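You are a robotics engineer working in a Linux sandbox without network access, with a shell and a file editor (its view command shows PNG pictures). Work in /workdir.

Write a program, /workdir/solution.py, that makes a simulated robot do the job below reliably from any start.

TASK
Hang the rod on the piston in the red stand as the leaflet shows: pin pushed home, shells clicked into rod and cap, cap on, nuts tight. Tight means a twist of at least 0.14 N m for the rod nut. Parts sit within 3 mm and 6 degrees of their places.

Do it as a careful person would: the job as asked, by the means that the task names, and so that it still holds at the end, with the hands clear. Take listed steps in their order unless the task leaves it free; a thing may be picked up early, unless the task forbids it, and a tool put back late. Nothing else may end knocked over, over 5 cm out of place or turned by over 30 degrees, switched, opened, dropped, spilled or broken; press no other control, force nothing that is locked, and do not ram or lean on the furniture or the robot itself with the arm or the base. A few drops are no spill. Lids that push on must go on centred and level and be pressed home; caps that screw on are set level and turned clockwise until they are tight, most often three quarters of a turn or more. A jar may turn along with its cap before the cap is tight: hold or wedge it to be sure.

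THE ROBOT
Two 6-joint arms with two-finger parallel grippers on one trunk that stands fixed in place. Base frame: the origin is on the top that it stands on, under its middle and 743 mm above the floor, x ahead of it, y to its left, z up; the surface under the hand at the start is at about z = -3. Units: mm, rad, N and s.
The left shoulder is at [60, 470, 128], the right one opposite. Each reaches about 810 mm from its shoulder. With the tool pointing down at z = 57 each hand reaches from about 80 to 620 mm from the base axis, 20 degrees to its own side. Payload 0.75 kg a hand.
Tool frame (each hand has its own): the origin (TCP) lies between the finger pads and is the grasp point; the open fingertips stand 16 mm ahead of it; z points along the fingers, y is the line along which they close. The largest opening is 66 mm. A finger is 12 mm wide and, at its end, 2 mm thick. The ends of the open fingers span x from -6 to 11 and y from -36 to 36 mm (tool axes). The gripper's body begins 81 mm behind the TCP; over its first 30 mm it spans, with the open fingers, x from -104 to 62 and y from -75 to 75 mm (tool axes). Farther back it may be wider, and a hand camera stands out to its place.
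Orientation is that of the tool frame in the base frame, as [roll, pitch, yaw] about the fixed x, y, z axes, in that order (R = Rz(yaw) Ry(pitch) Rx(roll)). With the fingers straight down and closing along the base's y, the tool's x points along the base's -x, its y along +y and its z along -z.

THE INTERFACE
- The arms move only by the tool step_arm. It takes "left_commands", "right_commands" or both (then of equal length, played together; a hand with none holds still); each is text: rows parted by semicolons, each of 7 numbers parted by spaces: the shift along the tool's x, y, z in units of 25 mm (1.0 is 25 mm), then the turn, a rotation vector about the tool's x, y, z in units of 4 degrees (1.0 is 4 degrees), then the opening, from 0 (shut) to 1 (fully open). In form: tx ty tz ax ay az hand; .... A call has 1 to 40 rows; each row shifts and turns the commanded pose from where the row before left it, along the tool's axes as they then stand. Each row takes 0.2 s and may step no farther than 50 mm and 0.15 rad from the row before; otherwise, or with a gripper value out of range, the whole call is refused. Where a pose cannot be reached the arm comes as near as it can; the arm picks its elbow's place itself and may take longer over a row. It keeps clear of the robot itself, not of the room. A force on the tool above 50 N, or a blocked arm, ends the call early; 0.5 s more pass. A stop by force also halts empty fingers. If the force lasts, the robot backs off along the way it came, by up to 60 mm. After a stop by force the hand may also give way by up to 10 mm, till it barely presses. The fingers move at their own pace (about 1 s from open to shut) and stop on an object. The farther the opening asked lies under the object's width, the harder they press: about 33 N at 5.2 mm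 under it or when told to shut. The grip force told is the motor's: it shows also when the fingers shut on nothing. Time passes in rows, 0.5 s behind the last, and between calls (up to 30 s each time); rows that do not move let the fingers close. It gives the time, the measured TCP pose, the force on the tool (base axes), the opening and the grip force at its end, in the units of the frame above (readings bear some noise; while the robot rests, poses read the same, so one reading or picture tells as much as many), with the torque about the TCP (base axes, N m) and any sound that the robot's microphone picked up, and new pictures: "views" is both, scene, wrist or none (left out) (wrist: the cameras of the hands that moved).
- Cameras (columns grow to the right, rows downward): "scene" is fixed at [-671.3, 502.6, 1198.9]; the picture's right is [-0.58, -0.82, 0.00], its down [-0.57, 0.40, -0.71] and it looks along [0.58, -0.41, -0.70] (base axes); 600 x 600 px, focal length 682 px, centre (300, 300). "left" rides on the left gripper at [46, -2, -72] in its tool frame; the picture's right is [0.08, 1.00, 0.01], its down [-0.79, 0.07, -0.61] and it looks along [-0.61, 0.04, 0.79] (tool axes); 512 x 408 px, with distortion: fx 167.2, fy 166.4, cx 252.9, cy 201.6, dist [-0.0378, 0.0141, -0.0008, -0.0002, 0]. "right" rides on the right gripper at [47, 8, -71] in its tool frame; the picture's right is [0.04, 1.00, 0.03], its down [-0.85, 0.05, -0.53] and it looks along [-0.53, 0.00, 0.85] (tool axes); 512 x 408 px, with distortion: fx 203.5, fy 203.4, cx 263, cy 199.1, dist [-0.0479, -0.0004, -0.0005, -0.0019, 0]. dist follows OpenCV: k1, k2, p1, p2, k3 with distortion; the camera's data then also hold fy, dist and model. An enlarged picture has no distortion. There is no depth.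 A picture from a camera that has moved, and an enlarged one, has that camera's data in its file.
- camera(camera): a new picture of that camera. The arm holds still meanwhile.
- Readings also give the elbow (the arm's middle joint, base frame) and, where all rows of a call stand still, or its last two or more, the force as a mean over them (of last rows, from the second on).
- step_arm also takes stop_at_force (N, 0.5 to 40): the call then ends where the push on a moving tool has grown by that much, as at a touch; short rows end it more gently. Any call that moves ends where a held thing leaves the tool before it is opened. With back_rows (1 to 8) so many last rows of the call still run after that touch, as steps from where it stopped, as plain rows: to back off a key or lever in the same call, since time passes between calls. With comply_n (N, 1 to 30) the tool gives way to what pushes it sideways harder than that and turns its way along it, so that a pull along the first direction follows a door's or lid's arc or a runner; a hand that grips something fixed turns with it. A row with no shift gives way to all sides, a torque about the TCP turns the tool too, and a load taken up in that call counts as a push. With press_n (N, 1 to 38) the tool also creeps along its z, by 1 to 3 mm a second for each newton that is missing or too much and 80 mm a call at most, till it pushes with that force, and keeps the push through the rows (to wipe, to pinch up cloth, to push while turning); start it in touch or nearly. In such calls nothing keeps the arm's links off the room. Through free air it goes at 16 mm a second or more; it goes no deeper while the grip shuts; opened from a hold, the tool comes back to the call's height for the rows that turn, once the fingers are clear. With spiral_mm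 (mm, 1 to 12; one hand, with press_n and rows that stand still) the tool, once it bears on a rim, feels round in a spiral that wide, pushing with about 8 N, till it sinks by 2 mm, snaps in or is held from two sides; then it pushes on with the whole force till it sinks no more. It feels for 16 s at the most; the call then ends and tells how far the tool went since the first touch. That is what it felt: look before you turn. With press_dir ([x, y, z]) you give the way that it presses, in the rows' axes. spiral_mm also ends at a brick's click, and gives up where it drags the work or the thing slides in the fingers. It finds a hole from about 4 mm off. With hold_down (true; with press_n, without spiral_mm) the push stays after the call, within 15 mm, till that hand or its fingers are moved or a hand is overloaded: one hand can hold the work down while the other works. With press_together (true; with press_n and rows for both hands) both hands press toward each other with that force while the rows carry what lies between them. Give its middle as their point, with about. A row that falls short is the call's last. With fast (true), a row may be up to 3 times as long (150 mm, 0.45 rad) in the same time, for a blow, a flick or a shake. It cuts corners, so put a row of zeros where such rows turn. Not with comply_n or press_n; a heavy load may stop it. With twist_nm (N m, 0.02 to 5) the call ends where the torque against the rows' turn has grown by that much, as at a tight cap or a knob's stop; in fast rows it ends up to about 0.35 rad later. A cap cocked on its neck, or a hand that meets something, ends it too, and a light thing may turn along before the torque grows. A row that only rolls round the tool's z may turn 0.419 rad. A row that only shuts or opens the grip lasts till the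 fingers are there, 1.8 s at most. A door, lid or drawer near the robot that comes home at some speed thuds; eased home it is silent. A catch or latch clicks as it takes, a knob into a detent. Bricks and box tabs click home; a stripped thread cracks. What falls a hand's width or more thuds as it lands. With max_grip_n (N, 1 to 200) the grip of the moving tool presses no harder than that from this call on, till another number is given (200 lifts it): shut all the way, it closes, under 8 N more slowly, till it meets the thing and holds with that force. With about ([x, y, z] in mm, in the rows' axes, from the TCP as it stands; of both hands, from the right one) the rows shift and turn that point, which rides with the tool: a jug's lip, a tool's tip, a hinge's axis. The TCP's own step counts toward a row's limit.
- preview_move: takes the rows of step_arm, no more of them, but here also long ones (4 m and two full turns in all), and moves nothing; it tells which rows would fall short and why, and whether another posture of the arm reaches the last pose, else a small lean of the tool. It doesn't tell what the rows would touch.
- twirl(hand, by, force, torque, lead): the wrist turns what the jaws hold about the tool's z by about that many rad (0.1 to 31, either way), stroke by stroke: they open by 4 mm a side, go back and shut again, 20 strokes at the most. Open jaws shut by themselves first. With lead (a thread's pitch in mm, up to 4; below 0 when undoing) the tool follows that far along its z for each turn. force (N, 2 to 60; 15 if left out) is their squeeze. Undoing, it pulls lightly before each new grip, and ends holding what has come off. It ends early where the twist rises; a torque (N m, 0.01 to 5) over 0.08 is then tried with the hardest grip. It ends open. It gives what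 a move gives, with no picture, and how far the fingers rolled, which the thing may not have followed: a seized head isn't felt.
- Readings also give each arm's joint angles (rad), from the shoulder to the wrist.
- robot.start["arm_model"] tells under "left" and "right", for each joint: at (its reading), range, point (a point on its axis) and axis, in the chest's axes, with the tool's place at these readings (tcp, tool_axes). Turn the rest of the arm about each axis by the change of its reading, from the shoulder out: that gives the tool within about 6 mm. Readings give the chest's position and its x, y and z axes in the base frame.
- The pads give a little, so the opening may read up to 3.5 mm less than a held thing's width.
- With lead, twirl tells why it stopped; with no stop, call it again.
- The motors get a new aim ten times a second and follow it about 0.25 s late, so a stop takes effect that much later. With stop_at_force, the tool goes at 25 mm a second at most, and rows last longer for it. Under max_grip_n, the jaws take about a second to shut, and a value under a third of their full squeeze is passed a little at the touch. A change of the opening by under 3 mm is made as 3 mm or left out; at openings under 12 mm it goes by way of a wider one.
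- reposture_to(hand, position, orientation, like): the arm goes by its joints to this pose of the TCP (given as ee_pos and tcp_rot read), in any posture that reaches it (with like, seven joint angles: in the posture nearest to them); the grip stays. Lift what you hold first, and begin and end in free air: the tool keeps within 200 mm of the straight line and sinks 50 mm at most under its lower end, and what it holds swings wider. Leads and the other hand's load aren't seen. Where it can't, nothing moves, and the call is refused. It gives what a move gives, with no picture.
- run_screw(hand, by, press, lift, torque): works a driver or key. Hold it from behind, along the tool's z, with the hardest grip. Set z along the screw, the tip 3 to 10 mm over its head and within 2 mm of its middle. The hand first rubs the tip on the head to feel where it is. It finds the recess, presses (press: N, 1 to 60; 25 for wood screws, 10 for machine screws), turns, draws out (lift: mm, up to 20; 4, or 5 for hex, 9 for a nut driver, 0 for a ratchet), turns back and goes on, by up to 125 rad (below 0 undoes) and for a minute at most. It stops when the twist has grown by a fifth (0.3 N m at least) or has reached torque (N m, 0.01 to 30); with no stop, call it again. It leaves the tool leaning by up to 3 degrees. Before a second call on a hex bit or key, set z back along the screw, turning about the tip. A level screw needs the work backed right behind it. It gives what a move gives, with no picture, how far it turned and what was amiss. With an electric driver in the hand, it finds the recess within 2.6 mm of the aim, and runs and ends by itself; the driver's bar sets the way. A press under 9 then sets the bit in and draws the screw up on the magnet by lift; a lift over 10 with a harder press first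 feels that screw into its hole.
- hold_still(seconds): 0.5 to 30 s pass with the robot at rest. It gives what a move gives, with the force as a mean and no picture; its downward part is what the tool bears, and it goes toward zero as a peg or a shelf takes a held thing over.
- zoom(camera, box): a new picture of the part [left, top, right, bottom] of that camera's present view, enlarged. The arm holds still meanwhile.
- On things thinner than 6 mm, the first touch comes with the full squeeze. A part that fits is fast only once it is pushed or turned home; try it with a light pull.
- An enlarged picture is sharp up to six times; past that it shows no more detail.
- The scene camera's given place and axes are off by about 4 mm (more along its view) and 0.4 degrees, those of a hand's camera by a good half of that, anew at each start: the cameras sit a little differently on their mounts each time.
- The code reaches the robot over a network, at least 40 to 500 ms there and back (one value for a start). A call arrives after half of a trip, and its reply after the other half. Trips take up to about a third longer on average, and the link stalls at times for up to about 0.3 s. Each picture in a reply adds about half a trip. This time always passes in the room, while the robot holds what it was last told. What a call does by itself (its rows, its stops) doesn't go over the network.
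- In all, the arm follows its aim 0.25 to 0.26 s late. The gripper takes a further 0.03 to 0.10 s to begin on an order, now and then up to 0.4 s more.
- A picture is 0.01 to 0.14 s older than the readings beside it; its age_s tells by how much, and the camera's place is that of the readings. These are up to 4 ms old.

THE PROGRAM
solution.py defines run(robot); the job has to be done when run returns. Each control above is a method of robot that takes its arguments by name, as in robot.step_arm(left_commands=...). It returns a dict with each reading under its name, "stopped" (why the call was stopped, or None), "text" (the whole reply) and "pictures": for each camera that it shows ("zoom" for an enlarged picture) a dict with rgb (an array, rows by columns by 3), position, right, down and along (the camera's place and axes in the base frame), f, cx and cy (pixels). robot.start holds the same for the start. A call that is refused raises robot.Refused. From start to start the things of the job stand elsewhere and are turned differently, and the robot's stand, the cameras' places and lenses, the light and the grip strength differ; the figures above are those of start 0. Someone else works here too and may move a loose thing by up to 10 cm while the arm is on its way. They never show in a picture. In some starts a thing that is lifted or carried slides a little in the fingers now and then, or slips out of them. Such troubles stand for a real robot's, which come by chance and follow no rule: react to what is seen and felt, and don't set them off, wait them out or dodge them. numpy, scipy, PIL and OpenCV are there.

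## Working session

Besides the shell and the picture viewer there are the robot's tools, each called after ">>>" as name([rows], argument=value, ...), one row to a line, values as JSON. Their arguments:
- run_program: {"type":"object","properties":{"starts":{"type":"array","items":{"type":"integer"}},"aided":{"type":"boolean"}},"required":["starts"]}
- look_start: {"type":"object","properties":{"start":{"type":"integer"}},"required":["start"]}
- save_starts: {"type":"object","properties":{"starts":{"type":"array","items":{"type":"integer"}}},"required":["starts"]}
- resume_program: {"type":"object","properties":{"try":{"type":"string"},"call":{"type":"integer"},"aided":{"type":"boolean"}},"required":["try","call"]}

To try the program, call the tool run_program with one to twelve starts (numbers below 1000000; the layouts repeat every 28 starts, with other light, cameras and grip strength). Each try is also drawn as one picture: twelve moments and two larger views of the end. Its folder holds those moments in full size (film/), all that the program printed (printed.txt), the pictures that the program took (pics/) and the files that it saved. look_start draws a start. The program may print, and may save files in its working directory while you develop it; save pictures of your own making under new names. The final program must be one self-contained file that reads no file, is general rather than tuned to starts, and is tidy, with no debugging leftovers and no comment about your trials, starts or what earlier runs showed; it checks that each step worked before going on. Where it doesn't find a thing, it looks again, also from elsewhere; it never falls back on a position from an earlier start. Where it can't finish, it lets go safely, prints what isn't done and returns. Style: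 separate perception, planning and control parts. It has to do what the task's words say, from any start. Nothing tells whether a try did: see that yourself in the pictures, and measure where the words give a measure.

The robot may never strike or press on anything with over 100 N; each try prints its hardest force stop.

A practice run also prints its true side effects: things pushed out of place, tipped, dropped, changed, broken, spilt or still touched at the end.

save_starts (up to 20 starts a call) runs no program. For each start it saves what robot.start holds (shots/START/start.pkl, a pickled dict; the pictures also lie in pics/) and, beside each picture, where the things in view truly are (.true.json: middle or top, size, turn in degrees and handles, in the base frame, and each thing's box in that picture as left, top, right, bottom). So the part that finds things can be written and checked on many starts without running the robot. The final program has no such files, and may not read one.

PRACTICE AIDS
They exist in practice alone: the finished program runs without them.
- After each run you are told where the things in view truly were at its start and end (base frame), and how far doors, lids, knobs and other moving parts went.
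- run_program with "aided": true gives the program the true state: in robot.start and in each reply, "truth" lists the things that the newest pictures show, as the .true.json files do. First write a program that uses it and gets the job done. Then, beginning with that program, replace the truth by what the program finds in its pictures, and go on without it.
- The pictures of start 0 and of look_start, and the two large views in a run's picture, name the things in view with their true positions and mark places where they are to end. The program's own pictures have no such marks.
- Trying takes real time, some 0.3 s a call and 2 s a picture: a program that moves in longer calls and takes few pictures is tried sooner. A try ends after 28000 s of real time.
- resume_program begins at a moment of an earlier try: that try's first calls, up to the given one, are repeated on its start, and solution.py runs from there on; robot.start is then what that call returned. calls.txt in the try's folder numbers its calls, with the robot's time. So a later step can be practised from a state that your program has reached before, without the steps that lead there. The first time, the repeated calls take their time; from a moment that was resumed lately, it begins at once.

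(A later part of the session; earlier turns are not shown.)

```bash
cd /workdir; ls; ls src dev | head -100; wc -l src/*
```

```text
dev
pics
runs
shots
solution.py
src
start0
view
dev:
__pycache__
build.sh
col0.py
dbg.py
dims.py
dims2.py
e1.py
e10.py
e11.py
e12.py
e13.py
e14.py
e2.py
e3.py
e4.py
e5.py
e6.py
e7.py
e8.py
e9.py
fing.py
kin0.py
last.py
lib.py
lint.py
loc.pkl
loc0.py
models0.py
mont.py
o.sh
ov.py
p.sh
q.sh
rect.py
s.sh
solution_041.py
sub.py
t1.py
t10.py
t11.py
t12.py
t13.py
t14.py
t15.py
t16.py
t17.py
t18.py
t19.py
t2.py
t20.py
t21.py
t22.py
t23.py
t24.py
t25.py
t26.py
t27.py
t28.py
t29.py
t3.py
t30.py
t31.py
t32.py
t33.py
t4.py
t5.py
t6.py
t7.py
t8.py
t9.py
tl.py
tr.py
v1.py

src:
00_head.py
10_view.py
11_shapes.py
12_edges.py
13_parts.py
14_search.py
20_kinematics.py
21_calibration.py
22_space.py
23_grasps.py
24_planner.py
30_arm.py
31_hand.py
32_cell.py
33_scout.py
34_handling.py
35_nuts.py
36_job.py
   102 src/00_head.py
   230 src/10_view.py
   118 src/11_shapes.py
   129 src/12_edges.py
   237 src/13_parts.py
   121 src/14_search.py
    84 src/20_kinematics.py
   101 src/21_calibration.py
   202 src/22_space.py
    85 src/23_grasps.py
   211 src/24_planner.py
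   134 src/30_arm.py
   125 src/31_hand.py
   256 src/32_cell.py
   121 src/33_scout.py
   155 src/34_handling.py
    83 src/35_nuts.py
   422 src/36_job.py
  2916 total
```

```bash
cd /workdir; cat src/33_scout.py src/34_handling.py
```

```text
class Scout:
    """Finds the things on the bench, and finds them again when they have gone."""

    REACH = 150  # mm round a place that one look covers

    def __init__(self, cell):
        self.cell, self.kit = cell, cell.kit

    def bodies(self, part):
        """What takes up room on the bench, besides this part."""
        cell = self.cell
        return ([(p.shape, p.T) for p in cell.things() if part not in (p, p.base)] + [(MAST_FOOT, cell.foot)]
                + [(ARM_BASE, shift([*arm.kin.shoulder[:2], 0])) for arm in cell.arms])

    def size_up(self, search, part, slides=(0,)):
        """Finds a large thing and its size; it may stand farther along its y than it first seems."""
        def ranked(fits):
            return sorted(fits, key=lambda fit: fit.score * np.sqrt(fit.count) * (buried(fit, bodies) / 2 - 1))

        bodies, shapes = self.bodies(part), [Shape(*part.solids, size=size) for size in (0.96, 1.06)]
        spread = np.array([3, 0.02 * part.extent, 1, 0.005, 0.005, 0.02, 0.035])
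        guesses = ranked(search.candidates(part, part.ways()[:1], bodies, growth=0.05))[:3]
        fit = ranked(Fit(shape, search.best_views(part, guess.T, 10), guess.T @ shift(y * EY), spread, 0.5, (0, 0, 0))
                     for guess, shape, y in itertools.product(guesses, shapes, slides))[0]
        part.resize(fit.shape.size * fit.size)
        fit = measure(part, search.best_views(part, fit.T, 10), fit.T, 0.4 * spread, 0.5, (0, 0, 0))
        part.resize(part.size * fit.size)
        part.found(fit.T)

    def take_stock(self):
        """Finds what the views of the survey show. The stand gives the size of the whole kit."""
        kit, search = self.kit, Search(self.cell.bench, self.cell.bench.views)
        for part in self.cell.things():
            part.T, part.lost = None, True
        laden_stand = Part('stand', stand_solids() + piston_solids(), twins=kit.stand.twins[1:])
        self.size_up(search, laden_stand)
        kit.resize(laden_stand.size)
        for part in (kit.stand, kit.piston):
            part.found(laden_stand.T)
        self.size_up(search, kit.leaflet, range(-100, 101, 25))
        resting_pin = Part('pin on its rest', pin_rest_solids() + pin_solids(PIN_REST_HEIGHT), twins=kit.pin_rest.twins[1:])
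        resting_pin.resize(kit.size)
        for part in (kit.rod, kit.cradle, kit.tray, resting_pin, kit.cap, *kit.shells, *kit.nuts):
            ways = part.ways(2) if part in kit.shells else part.ways()[:1]
            fit = search.candidates(part, ways, self.bodies(part), count=5)[0]
            if merit(part, fit) > CLEAR:
                part.found(fit.T)
                if part is resting_pin:
                    kit.pin_rest.found(fit.T)
                    kit.pin.found(fit.T @ shift(PIN_REST_HEIGHT * kit.size * EZ))

    def find_circlip(self):
        """Turns the piston's x toward the circlip. It is looked for in the bore that the scene camera faces."""
        piston, clip = self.kit.piston, Shape(*circlip_solids(), size=self.kit.size)
        facing, averted = sorted((piston.T @ twin for twin in piston.twins),
                                 key=lambda T: -apply(inv(T), self.cell.scene.T[:3, 3])[0])
        view = self.cell.picture(None, apply(facing, clip.corners))
        views = Fit(piston.shape, [view], facing, np.repeat([0.1, 0.001], 3), 1.).views
        piston.found(facing if Fit(clip, views, facing, np.repeat([0.1, 0.001], 3), 0.1).score > SURE else averted)

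    def overlook(self, place):
        """Views of the bench round a place, from the scene camera and from the hands' cameras on several sides."""
        cell, area = self.cell, place + corners(*np.outer([-1, 1], [self.REACH, self.REACH, 0]))
        views, sides = [], []
        for arm in sorted(cell.arms, key=lambda arm: (bool(arm.held), norm(arm.kin.shoulder - place))):
            for _, q in cell.viewpoints(arm, place, 230, 1.1, cell.space(arm, alone=True)):
                side = unit((arm.cal.tool(q) @ arm.cal.seat())[:3, 3] - place)
                if len(sides) < 4 and all(norm(side - other) > 0.4 for other in sides):
                    with contextlib.suppress(Failed):
                        cell.travel(arm, q)
                        if not arm.held:
                            arm.set_fingers(MAX_WIDTH)
                        cell.take_bearings(arm)
                        views += [cell.picture(arm, area)] + [cell.picture(None, area) for _ in range(len(sides) == 0)]
                        sides.append(side)
        return views or [cell.picture(None, area)]

    def confirm(self, part, T):
        """Tests a guess in enlarged pictures. One clear view can refute it, but it takes two to bear it out."""
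        def test():
            views = self.cell.pictures(part.corners())
            fit = Fit(part.shape, views, T, np.maximum(lying_spread(T, 2, 6 / part.extent), np.repeat([1, 0.08], 3)), 0.6)
            return Fit(part.shape, views, fit.T, np.repeat([1, 0.05], 3), 0.6)

        part.T = T
        fit = test()
        needed = 2 if merit(part, fit) > CLEAR else 1
        if sum(search.count > 60 for search in fit.searches) < needed and self.cell.look_at([part], part.middle()):
            return test()
        return fit

    def places(self, near):
        """Spots on the bench to look at: a given one, then all others, the nearest first."""
        grid = np.array([(x, y, self.cell.bench.z) for x in (70, 280, 490) for y in range(-440, 441, 220)])
        in_leaflet = -block_distances(np.array(part_blocks(self.kit.leaflet)), np.pad(grid + 50 * EZ, ((0, 0), (0, 1))))
        return [np.r_[near[:2], self.cell.bench.z], *sorted(grid[in_leaflet.max(1) < 40], key=lambda p: norm(p - near))]

    def comb(self, part, place):
        """Tested guesses for a part that lies near a place."""
        last, part.T, bodies = part.T, None, self.bodies(part)
        try:
            search = Search(self.cell.bench, self.overlook(place))
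            fits = search.candidates(part, part.ways(), bodies, place, self.REACH, 12)
            fits = [self.confirm(part, fit.T) for fit in fits[:3] if fit.score > FAINT]
            return [fit for fit in fits if not buried(fit, bodies)]
        finally:
            part.T = last

    def make_sure(self, part, *hints):
        """Looks for a part if it is lost: where it was, at some poses that it may have taken, and all over the bench."""
        if not part.lost:
            return
        near, part.base = (self.kit.stand if part.T is None else part).middle(), None
        guesses = [] if part.T is None else [T for T in (*hints, part.T) if norm(apply(T, part.shape.middle) - near) < 100]
        for place in self.places(near):
            fits = self.comb(part, place) + [self.confirm(part, T) for T in guesses]
            best, guesses = max(fits, key=lambda fit: merit(part, fit), default=None), []
            if best and merit(part, best) > (CLEAR + SURE) / 2:
                last = best.T if part.T is None else part.T
                return part.found(min((best.T @ twin for twin in part.twins), key=lambda T: gap(T, last)[1]))
        raise Failed(f'the {part.name} was not found')
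class Handler:
    """Picks parts up, passes them from hand to hand and lets them go."""

    def __init__(self, cell):
        self.cell, self.planner, self.scout = cell, Planner(cell), Scout(cell)

    def sight(self, arm, part, spread):
        """Measures a part's pose as this hand sees it."""
        return measure(part, self.cell.pictures(part.corners(), arm), part.T, spread, 0.6).seen_by(0)

    def close_on(self, arm, part, T, grasp):
        """Shuts the fingers on a part at pose T. Returns the pose into which they have pushed it."""
        tool = T @ grasp.T
        arm.slide(backed(tool, 4), 6)
        arm.settle(backed(tool, 3), tolerance=0.7)
        if part.name == 'nut':
            arm.settle(tool, tolerance=0.4)
        else:
            arm.push(tool, tool[:3, 2], 2.)
        arm.set_fingers(0)
        part.lost = not arm.feels(grasp) and arm.width < grasp.width
        require(arm.feels(grasp), f'the fingers did not close well on the {part.name}')
        off = untwist(shift(-TIP) @ inv(arm.pose()) @ tool @ shift(TIP)) * [1, 0, 1, 0, 1, 0]
        arm.grasp = grasp
        return arm.pose() @ shift(TIP) @ twist(off) @ shift(-TIP) @ inv(grasp.T)

    def approach(self, part, move):
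        """Brings the open fingers close to a part, looking at it on the way."""
        arm = move.arm
        self.cell.travel(arm, move.q)
        arm.set_fingers(move.grasp.width + 2 * move.grasp.spare)
        self.cell.take_bearings(arm)
        part.found(self.sight(arm, part, lying_spread(part.T, 3, 6 / part.extent)))
        arm.slide(backed(part.T @ move.grasp.T, 32))
        part.found(self.sight(arm, part, lying_spread(part.T, 1, 2 / part.extent)))

    def pick(self, part, move):
        arm = move.arm
        self.approach(part, move)
        arm.carry(part, self.close_on(arm, part, part.T, move.grasp))
        arm.slide(raised(arm.pose(), Planner.STANDOFF - 10), 6)

    def hand_over(self, part, give, receive):
        giver, taker = give.arm, receive.arm
        self.cell.travel(giver, give.q)
        taker.set_fingers(receive.grasp.width + 2 * receive.grasp.spare)
        self.cell.travel(taker, receive.q)
        for arm in (giver, taker):
            self.cell.take_bearings(arm)
        T = self.sight(taker, part, np.repeat([3, 0.06], 3))
        giver.carry(part, T)
        taker.slide(backed(T @ receive.grasp.T, 25))
        T = self.sight(taker, part, np.repeat([1, 0.02], 3))
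        taker.carry(part, self.close_on(taker, part, T, receive.grasp))
        self.let_go(giver, Planner.STANDOFF)

    def reach_for(self, poses, way, width, touching):
        """Takes a hand to where it can press in one of some (cost, tool pose). Returns the arm and its way's ends."""
        plan = self.planner.poke(poses, way, width, touching)
        require(plan, f'no hand can get at the {touching[0].name}')
        _, arm, _, path, q = plan[0]
        arm.set_fingers(width)
        self.cell.travel(arm, q)
        self.cell.take_bearings(arm)
        return (arm, *path)

    def let_go(self, arm, distance=35):
        """Opens the fingers a little and draws them back."""
        self.cell.things()
        arm.carry(None)
        arm.relax()
        if arm.opening == 0:
            arm.set_fingers(arm.width + 2 * (arm.grasp.spare if arm.grasp else SPARE))
        arm.slide(backed(arm.pose(), distance), 6)

    def acquire(self, part, plan):
        """Carries out a plan up to where its last move begins. Returns that move."""
        if not self.cell.holder(part):
            self.pick(part, plan[0])
        if len(plan) > 2:
            self.hand_over(part, *plan[1:3])
        move = plan[-1]
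        self.cell.travel(move.arm, move.q)
        self.cell.take_bearings(move.arm)
        require(move.arm.feels(move.grasp), f'the {part.name} has shifted in the fingers')
        return move

    def relocate(self, part, plan):
        """Lays a part down somewhere else."""
        move = self.acquire(part, plan)
        arm, T = move.arm, move.path[-1]
        arm.hover(raised(T, 10), part.shape.middle, EZ)
        arm.feed(raised(T, -2), part.shape.middle, -EZ, 2)
        self.let_go(arm, Planner.STANDOFF)

    def draw_out(self, nut, move):
        """Hooks the shut fingers into a nut and draws it over the bench."""
        arm, (start, end) = move.arm, move.path
        hook, way = inv(nut.T) @ start, end @ inv(start)
        arm.set_fingers(0)
        self.cell.travel(arm, move.q)
        self.cell.take_bearings(arm)
        nut.found(self.sight(arm, nut, lying_spread(nut.T, 2, 0.2)))
        arm.slide(raised(nut.T @ hook, 6), 4)
        arm.settle(raised(nut.T @ hook, 5), tolerance=0.7)
        arm.push(raised(nut.T @ hook, -3), -EZ, 2)
        nut.found(way @ nut.T)
        arm.bear(arm.line(way @ arm.pose(), 2.5), 3, TIP)
        arm.relax()
        arm.slide(raised(arm.pose(), 35))
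        nut.found(self.sight(arm, nut, lying_spread(nut.T, 3, 0.3)))

    def arrange(self, part, cost_onward):
        """Lays a part down anew for as long as that makes it easier to go on."""
        for _ in range(4):
            cost = cost_onward()
            if cost < Planner.FAIR:
                return
            cost_anew, plan = self.planner.detour(part, cost_onward)
            if cost_anew + 2 >= cost:
                return
            self.relocate(part, plan)

    def fetch(self, part, goal):
        """Brings a part to where its way in begins. Returns the move that puts it in."""
        if part.name == 'nut' and not self.cell.holder(part) and part.T[2, 2] > 0.95:
            for move in self.planner.drag(part):
                self.draw_out(part, move)
        plan = self.planner.delivery(part, goal)
        if total(plan) > Planner.FAIR:
            self.arrange(part, lambda: total(self.planner.delivery(part, goal)))
            plan = self.planner.delivery(part, goal)
        part.lost = not plan and not self.cell.holder(part)
        require(plan, f'no hand can bring the {part.name} to its place')
        return self.acquire(part, plan)

    def put_away(self, arm):
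        """Lays down what a hand holds."""
        part = arm.held
        plan = self.planner.detour(part, lambda: 0)[1]
        require(plan, f'there is no place to lay the {part.name} down')
        self.relocate(part, plan)

    def get_clear(self, arm):
        """After trouble: notes whether a hand still holds its part, and draws it back from what it was at."""
        arm.relax()
        if arm.held:
            self.cell.things()
            arm.held.lost = arm.width < 0.3 * min(arm.grasp.width, 10)
            if arm.held.lost:
                arm.carry(None)
        while arm.held and arm.trail:
            arm.slide(arm.trail.pop(), 5)
        if not arm.held and self.cell.space(arm).clearance(arm.q) < 10:
            self.let_go(arm)
```

```bash
cd /workdir; cat src/00_head.py src/13_parts.py src/14_search.py
```

```text
"""Hangs a connecting rod on a piston: rod, pin, shells, cap and nuts.

PERCEPTION  locates the cameras on the bench's own speckle and fits edge models of the parts.
PLANNING    holds the arms' kinematics, their calibration, clearances and the choice of grasps.
CONTROL     drives the soft joints and carries out the leaflet's steps, checking each one.

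Lengths are in mm and angles in rad. Poses are 4 x 4 matrices in the base frame.
"""
import contextlib
import copy
import itertools
from collections import namedtuple

import cv2
import numpy as np
from scipy.optimize import least_squares
from scipy.spatial import ConvexHull
from scipy.spatial.distance import cdist
from scipy.spatial.transform import Rotation

HANDS = ('left', 'right')
EX, EY, EZ = np.eye(3)
DEG = np.pi / 180
MAX_WIDTH = 66.5


class Failed(Exception):
    """A step did not work out."""


def require(condition, complaint):
    if not condition:
        raise Failed(complaint)


def rot(axis, angle):
    """Rotation matrix about the x (0), y (1) or z (2) axis."""
    c, s = np.cos(angle), np.sin(angle)
    i, j = (axis + 1) % 3, (axis + 2) % 3
    R = np.eye(3)
    R[i, i], R[i, j], R[j, i], R[j, j] = c, -s, s, c
    return R


def pose(R=None, p=(0, 0, 0)):
    T = np.eye(4)
    if R is not None:
        T[:3, :3] = R
    T[:3, 3] = p
    return T


def shift(p):
    return pose(None, p)


def turn(axis, angle):
    return pose(rot(axis, angle))


def inv(T):
    return pose(T[:3, :3].T, -T[:3, :3].T @ T[:3, 3])


def apply(T, points):
    return np.asarray(points, float) @ T[:3, :3].T + T[:3, 3]


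def twist(x):
    """Pose from a shift and a rotation vector."""
    return pose(cv2.Rodrigues(np.array(x[3:6], float))[0], x[:3])


def untwist(T):
    return np.r_[T[:3, 3], Rotation.from_matrix(T[:3, :3]).as_rotvec()]


def between(A, B, share):
    """The pose part of the way from A to B."""
    return A @ twist(untwist(inv(A) @ B) * share)


def gap(A, B):
    """Distance and angle between two poses."""
    x = untwist(inv(A) @ B)
    return norm(x[:3]), norm(x[3:])


def norm(v):
    return np.linalg.norm(v, axis=-1)


def unit(v):
    v = np.asarray(v, float)
    return v / np.maximum(norm(v), 1e-12)[..., None]


def frame(z, y, p=(0, 0, 0)):
    """Pose with the given z axis and its y axis as near to y as can be."""
    z = unit(z)
    x = unit(np.cross(y, z))
    return pose(np.column_stack([x, np.cross(z, x), z]), p)
# Measures of a kit of size 1. Each part's x runs along the pin; z points from the piston to the nuts.
BORE_HEIGHT, BOSS_FACE = 41.9, 30.9
ROD_LENGTH, STUD_OFFSET, STUD_TOP = 124.5, 30.35, 157.6
PIN_HALF, PIN_RADIUS = 29.9, 9.45
SHELL_RADIUS, LUG_HEIGHT, CAP_HEIGHT = 22.8, 23.6, 30.7
NUT_HEIGHT, PITCH = 12.1, 1.25
PLATE_HEIGHT, PIN_REST_HEIGHT = 12., 21.5


def both_sides(solids):
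    return [solid for side in (-1, 1) for solid in solids(side)]


def stand_solids():
    """The stand, from the bench up."""
    jaw = [(49.8, 91.7), (49.8, 109.5), (16.7, 109.5), (13.7, 106.5), (13.7, 97.6)]
    return [Prism(2, (1.4, 10.55), oblong(-54.7, 54.7, -74.6, 74.6)),
            Prism(2, (11.3, 22.8), arc(46.3), arc(38.9))] + both_sides(lambda s: [
                Prism(0, (-12, 12), [(s * y, z) for y, z in jaw]),
                Prism(2, (11.3, 109.5), oblong(-11.8, 11.8, 49.9 * s, 61.65 * s)),
                *[Prism(2, (13.4, 17.7), hexagon(5.05, (x, 63.7 * s))) for x in (-43.8, 43.8)]])


def piston_solids():
    """The piston's bosses and skirt, placed like the stand."""
    return both_sides(lambda s: [
        Prism(0, (11.7 * s, BOSS_FACE * s), mirrored([(20.85, 27.2), (20.85, 51.7), (11.05, 58.35)]),
              arc(10.75, centre=(0, BORE_HEIGHT))),
        Prism(2, (27.2, 65.7), arc(37.9, 37.5 * s, 142.5 * s) + arc(33.7, 142.5 * s, 37.5 * s))])


def circlip_solids():
    """The opening in the circlip, in the piston's frame. The pin goes in along +x and stops there."""
    return [Prism(0, (BOSS_FACE + 1.2, BOSS_FACE + 1.35), arc(7.55, centre=(0, BORE_HEIGHT)))]


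def rod_solids():
    """The rod, from the middle of its small end."""
    big_end = [(13.7, 90.8), (22.8, 96.3), (37.9, 108.5), (37.9, ROD_LENGTH)] + arc(22.85, 0, -90, (0, ROD_LENGTH))
    return [Prism(0, (-11.05, 11.05), arc(13.05), arc(10.6)),
            Prism(0, (-10.4, 10.4), mirrored(big_end)),
            Prism(0, (-3, 3), mirrored([(7.05, 11), (10.7, 90.8)]))] + both_sides(lambda s: [
                Prism(0, (-8.95, 8.95), [(7.05 * s, 11), (10 * s, 9), (13.7 * s, 90.8), (10.7 * s, 90.8)]),
                Prism(2, (ROD_LENGTH, 142.5), arc(3.8, centre=(0, STUD_OFFSET * s))),
                Prism(2, (142.5, 156.6), arc(3.8, centre=(0, STUD_OFFSET * s)))])


def pin_solids(height=0.):
    outside, chamfer, inside = (arc(radius, centre=(0, height)) for radius in (PIN_RADIUS, 8.47, 5.3))
    return [Prism(0, (-28.95, 28.95), outside), Prism(0, (-PIN_HALF, PIN_HALF), chamfer, inside)]


def shell_solids():
    """A shell, from the middle of its circle, open toward +z."""
    return [Prism(0, (-9.5, 9.5), arc(SHELL_RADIUS, 0, -180) + arc(20.7, -180, 0))]


def cap_solids():
    """The cap, placed like a shell."""
    ring = mirrored([(11.1, -CAP_HEIGHT), (22.9, -20.5)] + arc(22.85, 0, -90))
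    return [Prism(0, (-10.45, 10.45), ring)] + both_sides(lambda s: [
        Prism(2, (-LUG_HEIGHT, 0), mirrored([(10.35, 22.9 * s), (10.35, 35 * s), (6.9, 37.75 * s)]),
              arc(4.2, centre=(0, STUD_OFFSET * s)))])


def nut_solids():
    """A nut, from the underside of its flange. The fingers find it narrowest along x."""
    return [Prism(2, (0, 1.5), arc(7.55), arc(4.1)), Prism(2, (1.5, NUT_HEIGHT), arc(6.9)[::4], arc(4.1))]


def box_solid(low, high):
    return Hull(corners(low, high))


def leaflet_solids():
    """The leaning sheet and its foot, from the middle of their common edge; the reader looks along +x."""
    return [Hull([(x + d, y, z) for x, z in ((0, 0), (147, 260)) for d in (0, 2) for y in (-206, 206)]),
            box_solid((0, -206, 0), (189, 206, 1))]


def tray_solids():
    return [box_solid((-19.9, -48.2, 0), (19.9, 48.2, 2.7))] + both_sides(lambda s: [
        box_solid((-11.6, 24.2 * s, 2.7), (11.6, 38 * s, 13.1)), box_solid((-11.6, 38.8 * s, 2.7), (11.6, 45.6 * s, 18.8))])


def cradle_solids():
    return [box_solid((-12, -80, 0), (12, 80, 2.7))] + both_sides(lambda s: [
        Prism(0, (-6, 6), np.add(mirrored([(24.7, 2.7), (24.7, 27), (21.7, 27), (0, 5.1)]), (42.4 * s, 0)))])


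def pin_rest_solids():
    return [box_solid((-35, -18, 0), (35, 18, 2.7))] + both_sides(lambda s: [
        Prism(0, (18 * s, 26 * s), mirrored([(11, 2.7), (11, 16.2), (8, 16.2), (0, 8.2)]))])


def finger_solid(side, width=0., margin=0.):
    """The front of a finger in the tool's frame."""
    outline = [(-1.6 - margin, 15.35 + margin, -0.15, 1.5), (8.5 + margin, 15.35 + margin, -0.15, 1.5),
               (17 + margin, -28, 4.45, 21), (-17.9 - margin, -28, 4.45, 21)]
    return Hull([(x, side * (width / 2 + y), z) for x, z, inner, outer in outline
                 for y in (inner - margin / 2, outer + margin)])


TIP = np.array([3.45, 0, 15.35])
FINGERS = {side: Shape(finger_solid(side, margin=0.8),
                       Hull([(x, side * y, z) for x, z in ((-19, -28), (19, -28), (29, -44), (29, -75), (-28, -75),
                                                           (-28, -50)) for y in (4.5, 27)])) for side in (-1, 1)}
PALM = Shape(box_solid((-20, -77, -102), (20, 77, -73)), box_solid((-116, -23, -140), (13, 23, -94)),
             box_solid((-35, -35, -220), (35, 35, -133)))
HAND_CAMERA = Shape(box_solid((-10, -10, -20), (10, 30, -1)))
LINK = Shape(box_solid((-32, -32, -30), (32, 32, 330)))
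ARM_BASE = Shape(box_solid((-200, -100, -20), (100, 100, 60)))
MAST = Shape(Prism(2, (0, 500), arc(18)))
MAST_POSE = frame([-156, 0, 470], EY, [0, 0, 100])
MAST_FOOT = Shape(Prism(2, (0, 1), arc(55.3)), Prism(2, (1, 45), arc(50)), box_solid((-34, -34, 45), (34, 34, 64.5)),
                  Prism(2, (64.5, 85), arc(32)), box_solid((-22, -22, 91), (22, 22, 101.5)))


class Part:
    """A thing on the bench and where it was last known to be."""

    def __init__(self, name, solids, weight=0., balance=(0, 0, 0), twins=(), rests=()):
        self.name, self.solids = name, solids
        self.twins = [np.eye(4), *twins]  # turns after which it looks the same
        self.rests = list(rests) or [np.eye(4)]  # the ways in which it can lie, the most usual first
        self.unit_load = weight, np.array(balance, float)
        self.T, self.base, self.seat = None, None, None
        self.lost = True  # it has to be looked for before it can be used
        self.resize(1.)

    def resize(self, size):
        self.size, self.shape = size, Shape(*self.solids, size=size)
        self.weight, self.balance = self.unit_load[0] * size ** 3, self.unit_load[1] * size
        self.extent, points = norm(self.shape.high - self.shape.low), self.shape.edges[:, 0]
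        self.outline = points[np.unique(np.round(points / 9), axis=0, return_index=True)[1]]

    def corners(self):
        return apply(self.T, self.shape.corners)

    def middle(self):
        return apply(self.T, self.shape.middle)

    def lying(self, rest, height=0.):
        """Its pose when it lies in one of its ways, with its middle over the origin."""
        x, y, _ = apply(rest, self.shape.middle)
        return shift([-x, -y, height - apply(rest, self.shape.corners)[:, 2].min()]) @ rest

    def ways(self, count=None):
        """Its poses in the most usual ways to lie, on the bench and on a plate or a rest."""
        return [self.lying(rest, height) for rest in self.rests[:count] for height in (0, PLATE_HEIGHT * self.size)]

    def offset(self, T):
        """Its shift and turn from pose T, in the axes of that pose."""
        return min((untwist(inv(T) @ self.T @ twin) for twin in self.twins), key=lambda x: norm(x[3:]))

    def found(self, T, base=None):
        """Notes its pose, and the part with which it moves from now on, if any."""
        self.T, self.lost, self.base, self.seat = T, False, base, base and inv(base.T) @ T


def lying_spread(T, length, angle):
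    """The doubt in a pose, along its own axes, for a thing that can only have slid over the bench."""
    upright = np.abs(T[2, :3]) > 0.7
    return np.r_[np.where(upright, 0.5, length), np.where(upright, angle, 0.02)]


def merit(part, fit):
    """How far a fit can be believed. Many things have the edges of a shell, so its lining has to be copper, too."""
    if part.name != 'shell':
        return fit.score
    lining, copper = part.size * np.array([(x, *point) for x in (-6, 0, 6) for point in arc(20.3, -165, -15)]), []
    for view in fit.views:
        points = apply(fit.T, lining[~part.shape.blocks(lining, apply(inv(fit.T), view.T[:3, 3]))])
        pixels = view.project(points[~view.hidden(points, part.shape)]).round().astype(int)
        copper += [view.rgb[row, column, 0] > 1.5 * view.rgb[row, column, 2] for column, row in pixels[view.holds(pixels)]]
    return fit.score * (0.72 if len(copper) < 8 else 0.85 if np.mean(copper) > 0.2 else 0.4)


def buried(fit, bodies):
    """Whether a fit reaches into other bodies, which are given as (shape, pose)."""
    points = apply(fit.T, fit.shape.edges[::3, 0])
    return np.any([shape.holds(apply(inv(T), points)) for shape, T in bodies], axis=0).mean() > 0.03


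def measure(part, views, T, spread, slack, pivot=None):
    """Fits a part near pose T, or farther off if that suits it clearly better. A part that does not show is lost."""
    fit = Fit(part.shape, views, T, spread, slack, pivot)
    for factor in (2, 4):
        if fit.score < SURE:
            wider = Fit(part.shape, views, T, factor * np.array(spread), slack, pivot)
            wider = Fit(part.shape, views, wider.T, spread, slack, pivot)
            fit = wider if wider.score > fit.score + 0.03 else fit
    if merit(part, fit) < CLEAR:
        part.lost = True
        raise Failed(f'the {part.name} is not where it should be')
    return fit


class Kit:
    """The parts of the job. They all come in one size."""

    def __init__(self):
        half_turn = [turn(2, np.pi)]
        upright, flat, overturned = (turn(1, angle * DEG) for angle in (0, 90, 180))
        self.size = 1.
        self.leaflet = Part('leaflet', leaflet_solids())
        self.tray = Part('tray', tray_solids(), twins=half_turn)
        self.cradle = Part('cradle', cradle_solids(), twins=half_turn)
        self.pin_rest = Part('pin rest', pin_rest_solids(), twins=half_turn)
        self.stand = Part('stand', stand_solids(), twins=half_turn)
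        self.piston = Part('piston', piston_solids(), twins=half_turn)
        self.rod = Part('rod', rod_solids(), 3.5, (0, 0, 78), half_turn, [flat])
        self.pin = Part('pin', pin_solids(), 0.9, rests=[upright, flat],
                        twins=[turn(2, i * np.pi) @ turn(0, i // 2 * 15 * DEG) for i in range(1, 48)])
        self.cap = Part('cap', cap_solids(), 1.6, (0, 0, -17), half_turn, [upright, flat, overturned, turn(0, np.pi / 2)])
        self.shells = [Part('shell', shell_solids(), 0.2, (0, 0, -14), half_turn, [upright, flat, overturned])
                       for _ in range(2)]
        self.nuts = [Part('nut', nut_solids(), 0.1, (0, 0, 6), [turn(2, i * np.pi / 3) for i in range(1, 6)],
                          [upright, flat, overturned]) for _ in range(2)]
        self.fixed = [self.stand, self.piston, self.tray, self.cradle, self.pin_rest]
        self.loose = [self.rod, self.pin, self.cap, *self.shells, *self.nuts]

    def resize(self, size):
        self.size = size
        for part in self.fixed + self.loose:
            part.resize(size)

    def bore(self):
        return self.piston.T @ shift(EZ * BORE_HEIGHT * self.size)

    def big_end(self):
        """The big end's middle in the rod's frame."""
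        return shift(EZ * ROD_LENGTH * self.size)

    def stud(self, side, height=STUD_TOP):
        """A place on a stud in the rod's frame."""
        return shift(np.array([0, side * STUD_OFFSET, height]) * self.size)
class Search:
    """Combs the bench for a part, by the level edges on which several views agree."""

    CELL, LAYER, SECTORS = 2, 3, 12  # mm a cell, mm between heights, directions of edges

    def __init__(self, bench, views):
        self.bench, self.views, self.layers = bench, views, {}
        self.size = tuple(n // self.CELL for n in bench.SIZE)
        self.fields = [self.field(view) for view in views]

    def cells(self, points):
        return (np.asarray(points)[..., :2] - self.bench.CORNER + 0.5) / self.CELL - 0.5

    def points(self, cells):
        return self.bench.points((np.asarray(cells) + 0.5) * self.CELL - 0.5)

    def field(self, view):
        """A view from above: its edges as doubled-angle vectors times its weight, and that weight."""
        image = blur(self.bench.flatten(view, np.sqrt(view.rgb + np.float32(10))), 0.7)
        gx, gy = cv2.Sobel(image, -1, 1, 0), cv2.Sobel(image, -1, 0, 1)
        field = cv2.resize(np.dstack([(gx * gx - gy * gy).sum(2), 2 * (gx * gy).sum(2)]), self.size)
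        weight = cv2.erode(cv2.resize(self.bench.sharpness(view), self.size), np.ones((3, 3)))
        coarse = cv2.resize(weight, None, fx=0.2, fy=0.2) > 0
        coarse[coarse] = ~view.hidden(self.points(np.argwhere(coarse)[:, ::-1] * 5 + 2) + 10 * EZ)
        weight *= cv2.resize(coarse.astype(np.float32), self.size)
        usual = np.percentile(norm(field[weight > 0]), 80) if weight.any() else 1
        return np.dstack([field * (weight / (norm(field) + np.float32(usual)))[..., None], weight])

    def layer(self, index):
        """For each direction, how surely there is an edge in each cell at one height."""
        if index not in self.layers:
            total = 0
            for view, field in zip(self.views, self.fields):
                share = index * self.LAYER / (view.T[2, 3] - self.bench.z)
                shrink = np.column_stack([np.eye(2) * (1 - share), self.cells(view.T[:3, 3]) * share])
                total = total + cv2.warpAffine(field, shrink, self.size)
            mean = total[..., :2] / (total[..., 2:] + np.float32(0.1))
            turns = np.arange(self.SECTORS, dtype=np.float32) * np.float32(2 * np.pi / self.SECTORS)
            maps = [np.maximum(mean[..., 0] * np.cos(a) + mean[..., 1] * np.sin(a) - 0.3 * norm(mean), 0) for a in turns]
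            self.layers[index] = [cv2.convertScaleAbs(m + cv2.dilate(m, None), alpha=180) for m in maps]
        return self.layers[index]

    def stencil(self, shape, T):
        """Level edge points, with their directions, that show from above when a body has pose T."""
        shown = []
        for x, y in hexagon(200):
            eye = apply(inv(T), (x, y, 500))
            edges = shape.facing(eye)
            shown.append(edges[~shape.blocks(edges[:, 0], eye), :2])
        edges = np.concatenate(shown)
        points, tangents = apply(T, edges[:, 0]), edges[:, 1] @ T[:3, :3].T
        level = np.flatnonzero((np.abs(tangents[:, 2]) < 0.8) & (points[:, 2] < 66))
        chosen = np.random.default_rng(0).choice(level, 120)
        return points[chosen], np.arctan2(tangents[chosen, 1], tangents[chosen, 0])

    def sweep(self, part, rest, window):
        """For each cell of a window, the best likeness to a part lying there, and the turn that gives it."""
        points, headings = self.stencil(part.shape, rest)
        radius = norm(points[:, :2]).max()
        repeats = sum((rest @ twin @ inv(rest))[2, 2] > 0.99 for twin in part.twins)
        low, high = window
        best, turns = np.zeros((2, *(high - low)[::-1]), np.float32)
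        for angle in np.linspace(0, 2 * np.pi / repeats, int(1.5 * radius / repeats) + 1, endpoint=False):
            offsets = np.round(points @ rot(2, angle).T / [self.CELL, self.CELL, self.LAYER]).astype(int)
            sectors = np.round((headings + angle + np.pi / 2) / np.pi * self.SECTORS).astype(int) % self.SECTORS
            likeness = np.zeros(best.shape, np.uint16)
            for offset, sector in zip(offsets, sectors):
                (x0, y0), (x1, y1) = np.maximum(low + offset[:2], 0), np.minimum(high + offset[:2], self.size)
                x, y = low + offset[:2]
                likeness[y0 - y:y1 - y, x0 - x:x1 - x] += self.layer(offset[2])[sector][y0:y1, x0:x1]
            turns[likeness > best] = angle
            best = np.maximum(best, likeness)
        return best / 255 / len(points), turns

    def taken(self, bodies, height):
        """The cells in which some bodies, given as (shape, pose), reach through a height."""
        mask = np.zeros(self.size[::-1], np.uint8)
        for shape, T in bodies:
            for low, high in shape.boxes:
                points = apply(T, corners(low - 2, high + 2))
                if points[:, 2].min() < self.bench.z + height < points[:, 2].max():
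                    cv2.fillConvexPoly(mask, cv2.convexHull(np.round(self.cells(points)).astype(np.int32)), 1)
        return mask > 0

    def guesses(self, part, rests, bodies, near, reach, count):
        """The likeliest (likeness, pose) of a part within reach of a place."""
        window = np.clip(self.cells(np.add(near[:2], [[-reach], [reach]])), [[0, 0], [9, 9]],
                         np.subtract(self.size, [[9], [0]])).astype(int)
        (x0, y0), (x1, y1) = window
        found, covered = [], 0
        if part.extent > 400:
            covered = cv2.resize(grow(grow(self.bench.bare, -25), 50).astype(np.uint8), self.size)
        for rest in rests:
            likeness, turns = self.sweep(part, rest, window)
            barred = self.taken(bodies, apply(rest, part.shape.middle)[2]) | (covered > 0)
            if apply(rest, part.shape.corners)[:, 2].min() > 1:
                barred |= ~self.taken(bodies, 6)
            likeness[barred[y0:y1, x0:x1]] = 0
            for _ in range(count):
                _, peak, _, cell = cv2.minMaxLoc(likeness)
                found.append((peak, pose(rot(2, turns[cell[::-1]]), self.points(window[0] + cell)) @ rest))
                cv2.circle(likeness, cell, int(4 + part.extent / 12), 0, -1)
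        return sorted(found, key=lambda guess: -guess[0])[:count]

    def best_views(self, part, T, count):
        """The views that show most of a part at pose T."""
        column, row = np.clip(self.cells(apply(T, part.outline)), 0, np.subtract(self.size, 1)).astype(int).T
        weights = np.array([field[row, column, 2].mean() for field in self.fields])
        return [self.views[i] for i in np.argsort(-weights)[:count] if weights[i] > 0]

    def candidates(self, part, rests, bodies, near=(0, 0), reach=2000, count=8, growth=1e-5):
        """Fits of a part that lies in one of some ways beside other bodies, the likeliest first.

        growth is the doubt in its size.
        """
        rated = []
        for likeness, T in self.guesses(part, rests, bodies, near, reach, count):
            spread = np.r_[np.maximum(lying_spread(T, 2.5, 0.06), np.repeat([1, 0], 3)), growth]
            fit = Fit(part.shape, self.best_views(part, T, 5 + int(part.extent / 100)), T, spread, 0.5)
            rated.append((likeness + merit(part, fit) - 0.3 * buried(fit, bodies), fit))
        return [fit for _, fit in sorted(rated, key=lambda pair: -pair[0])]
```

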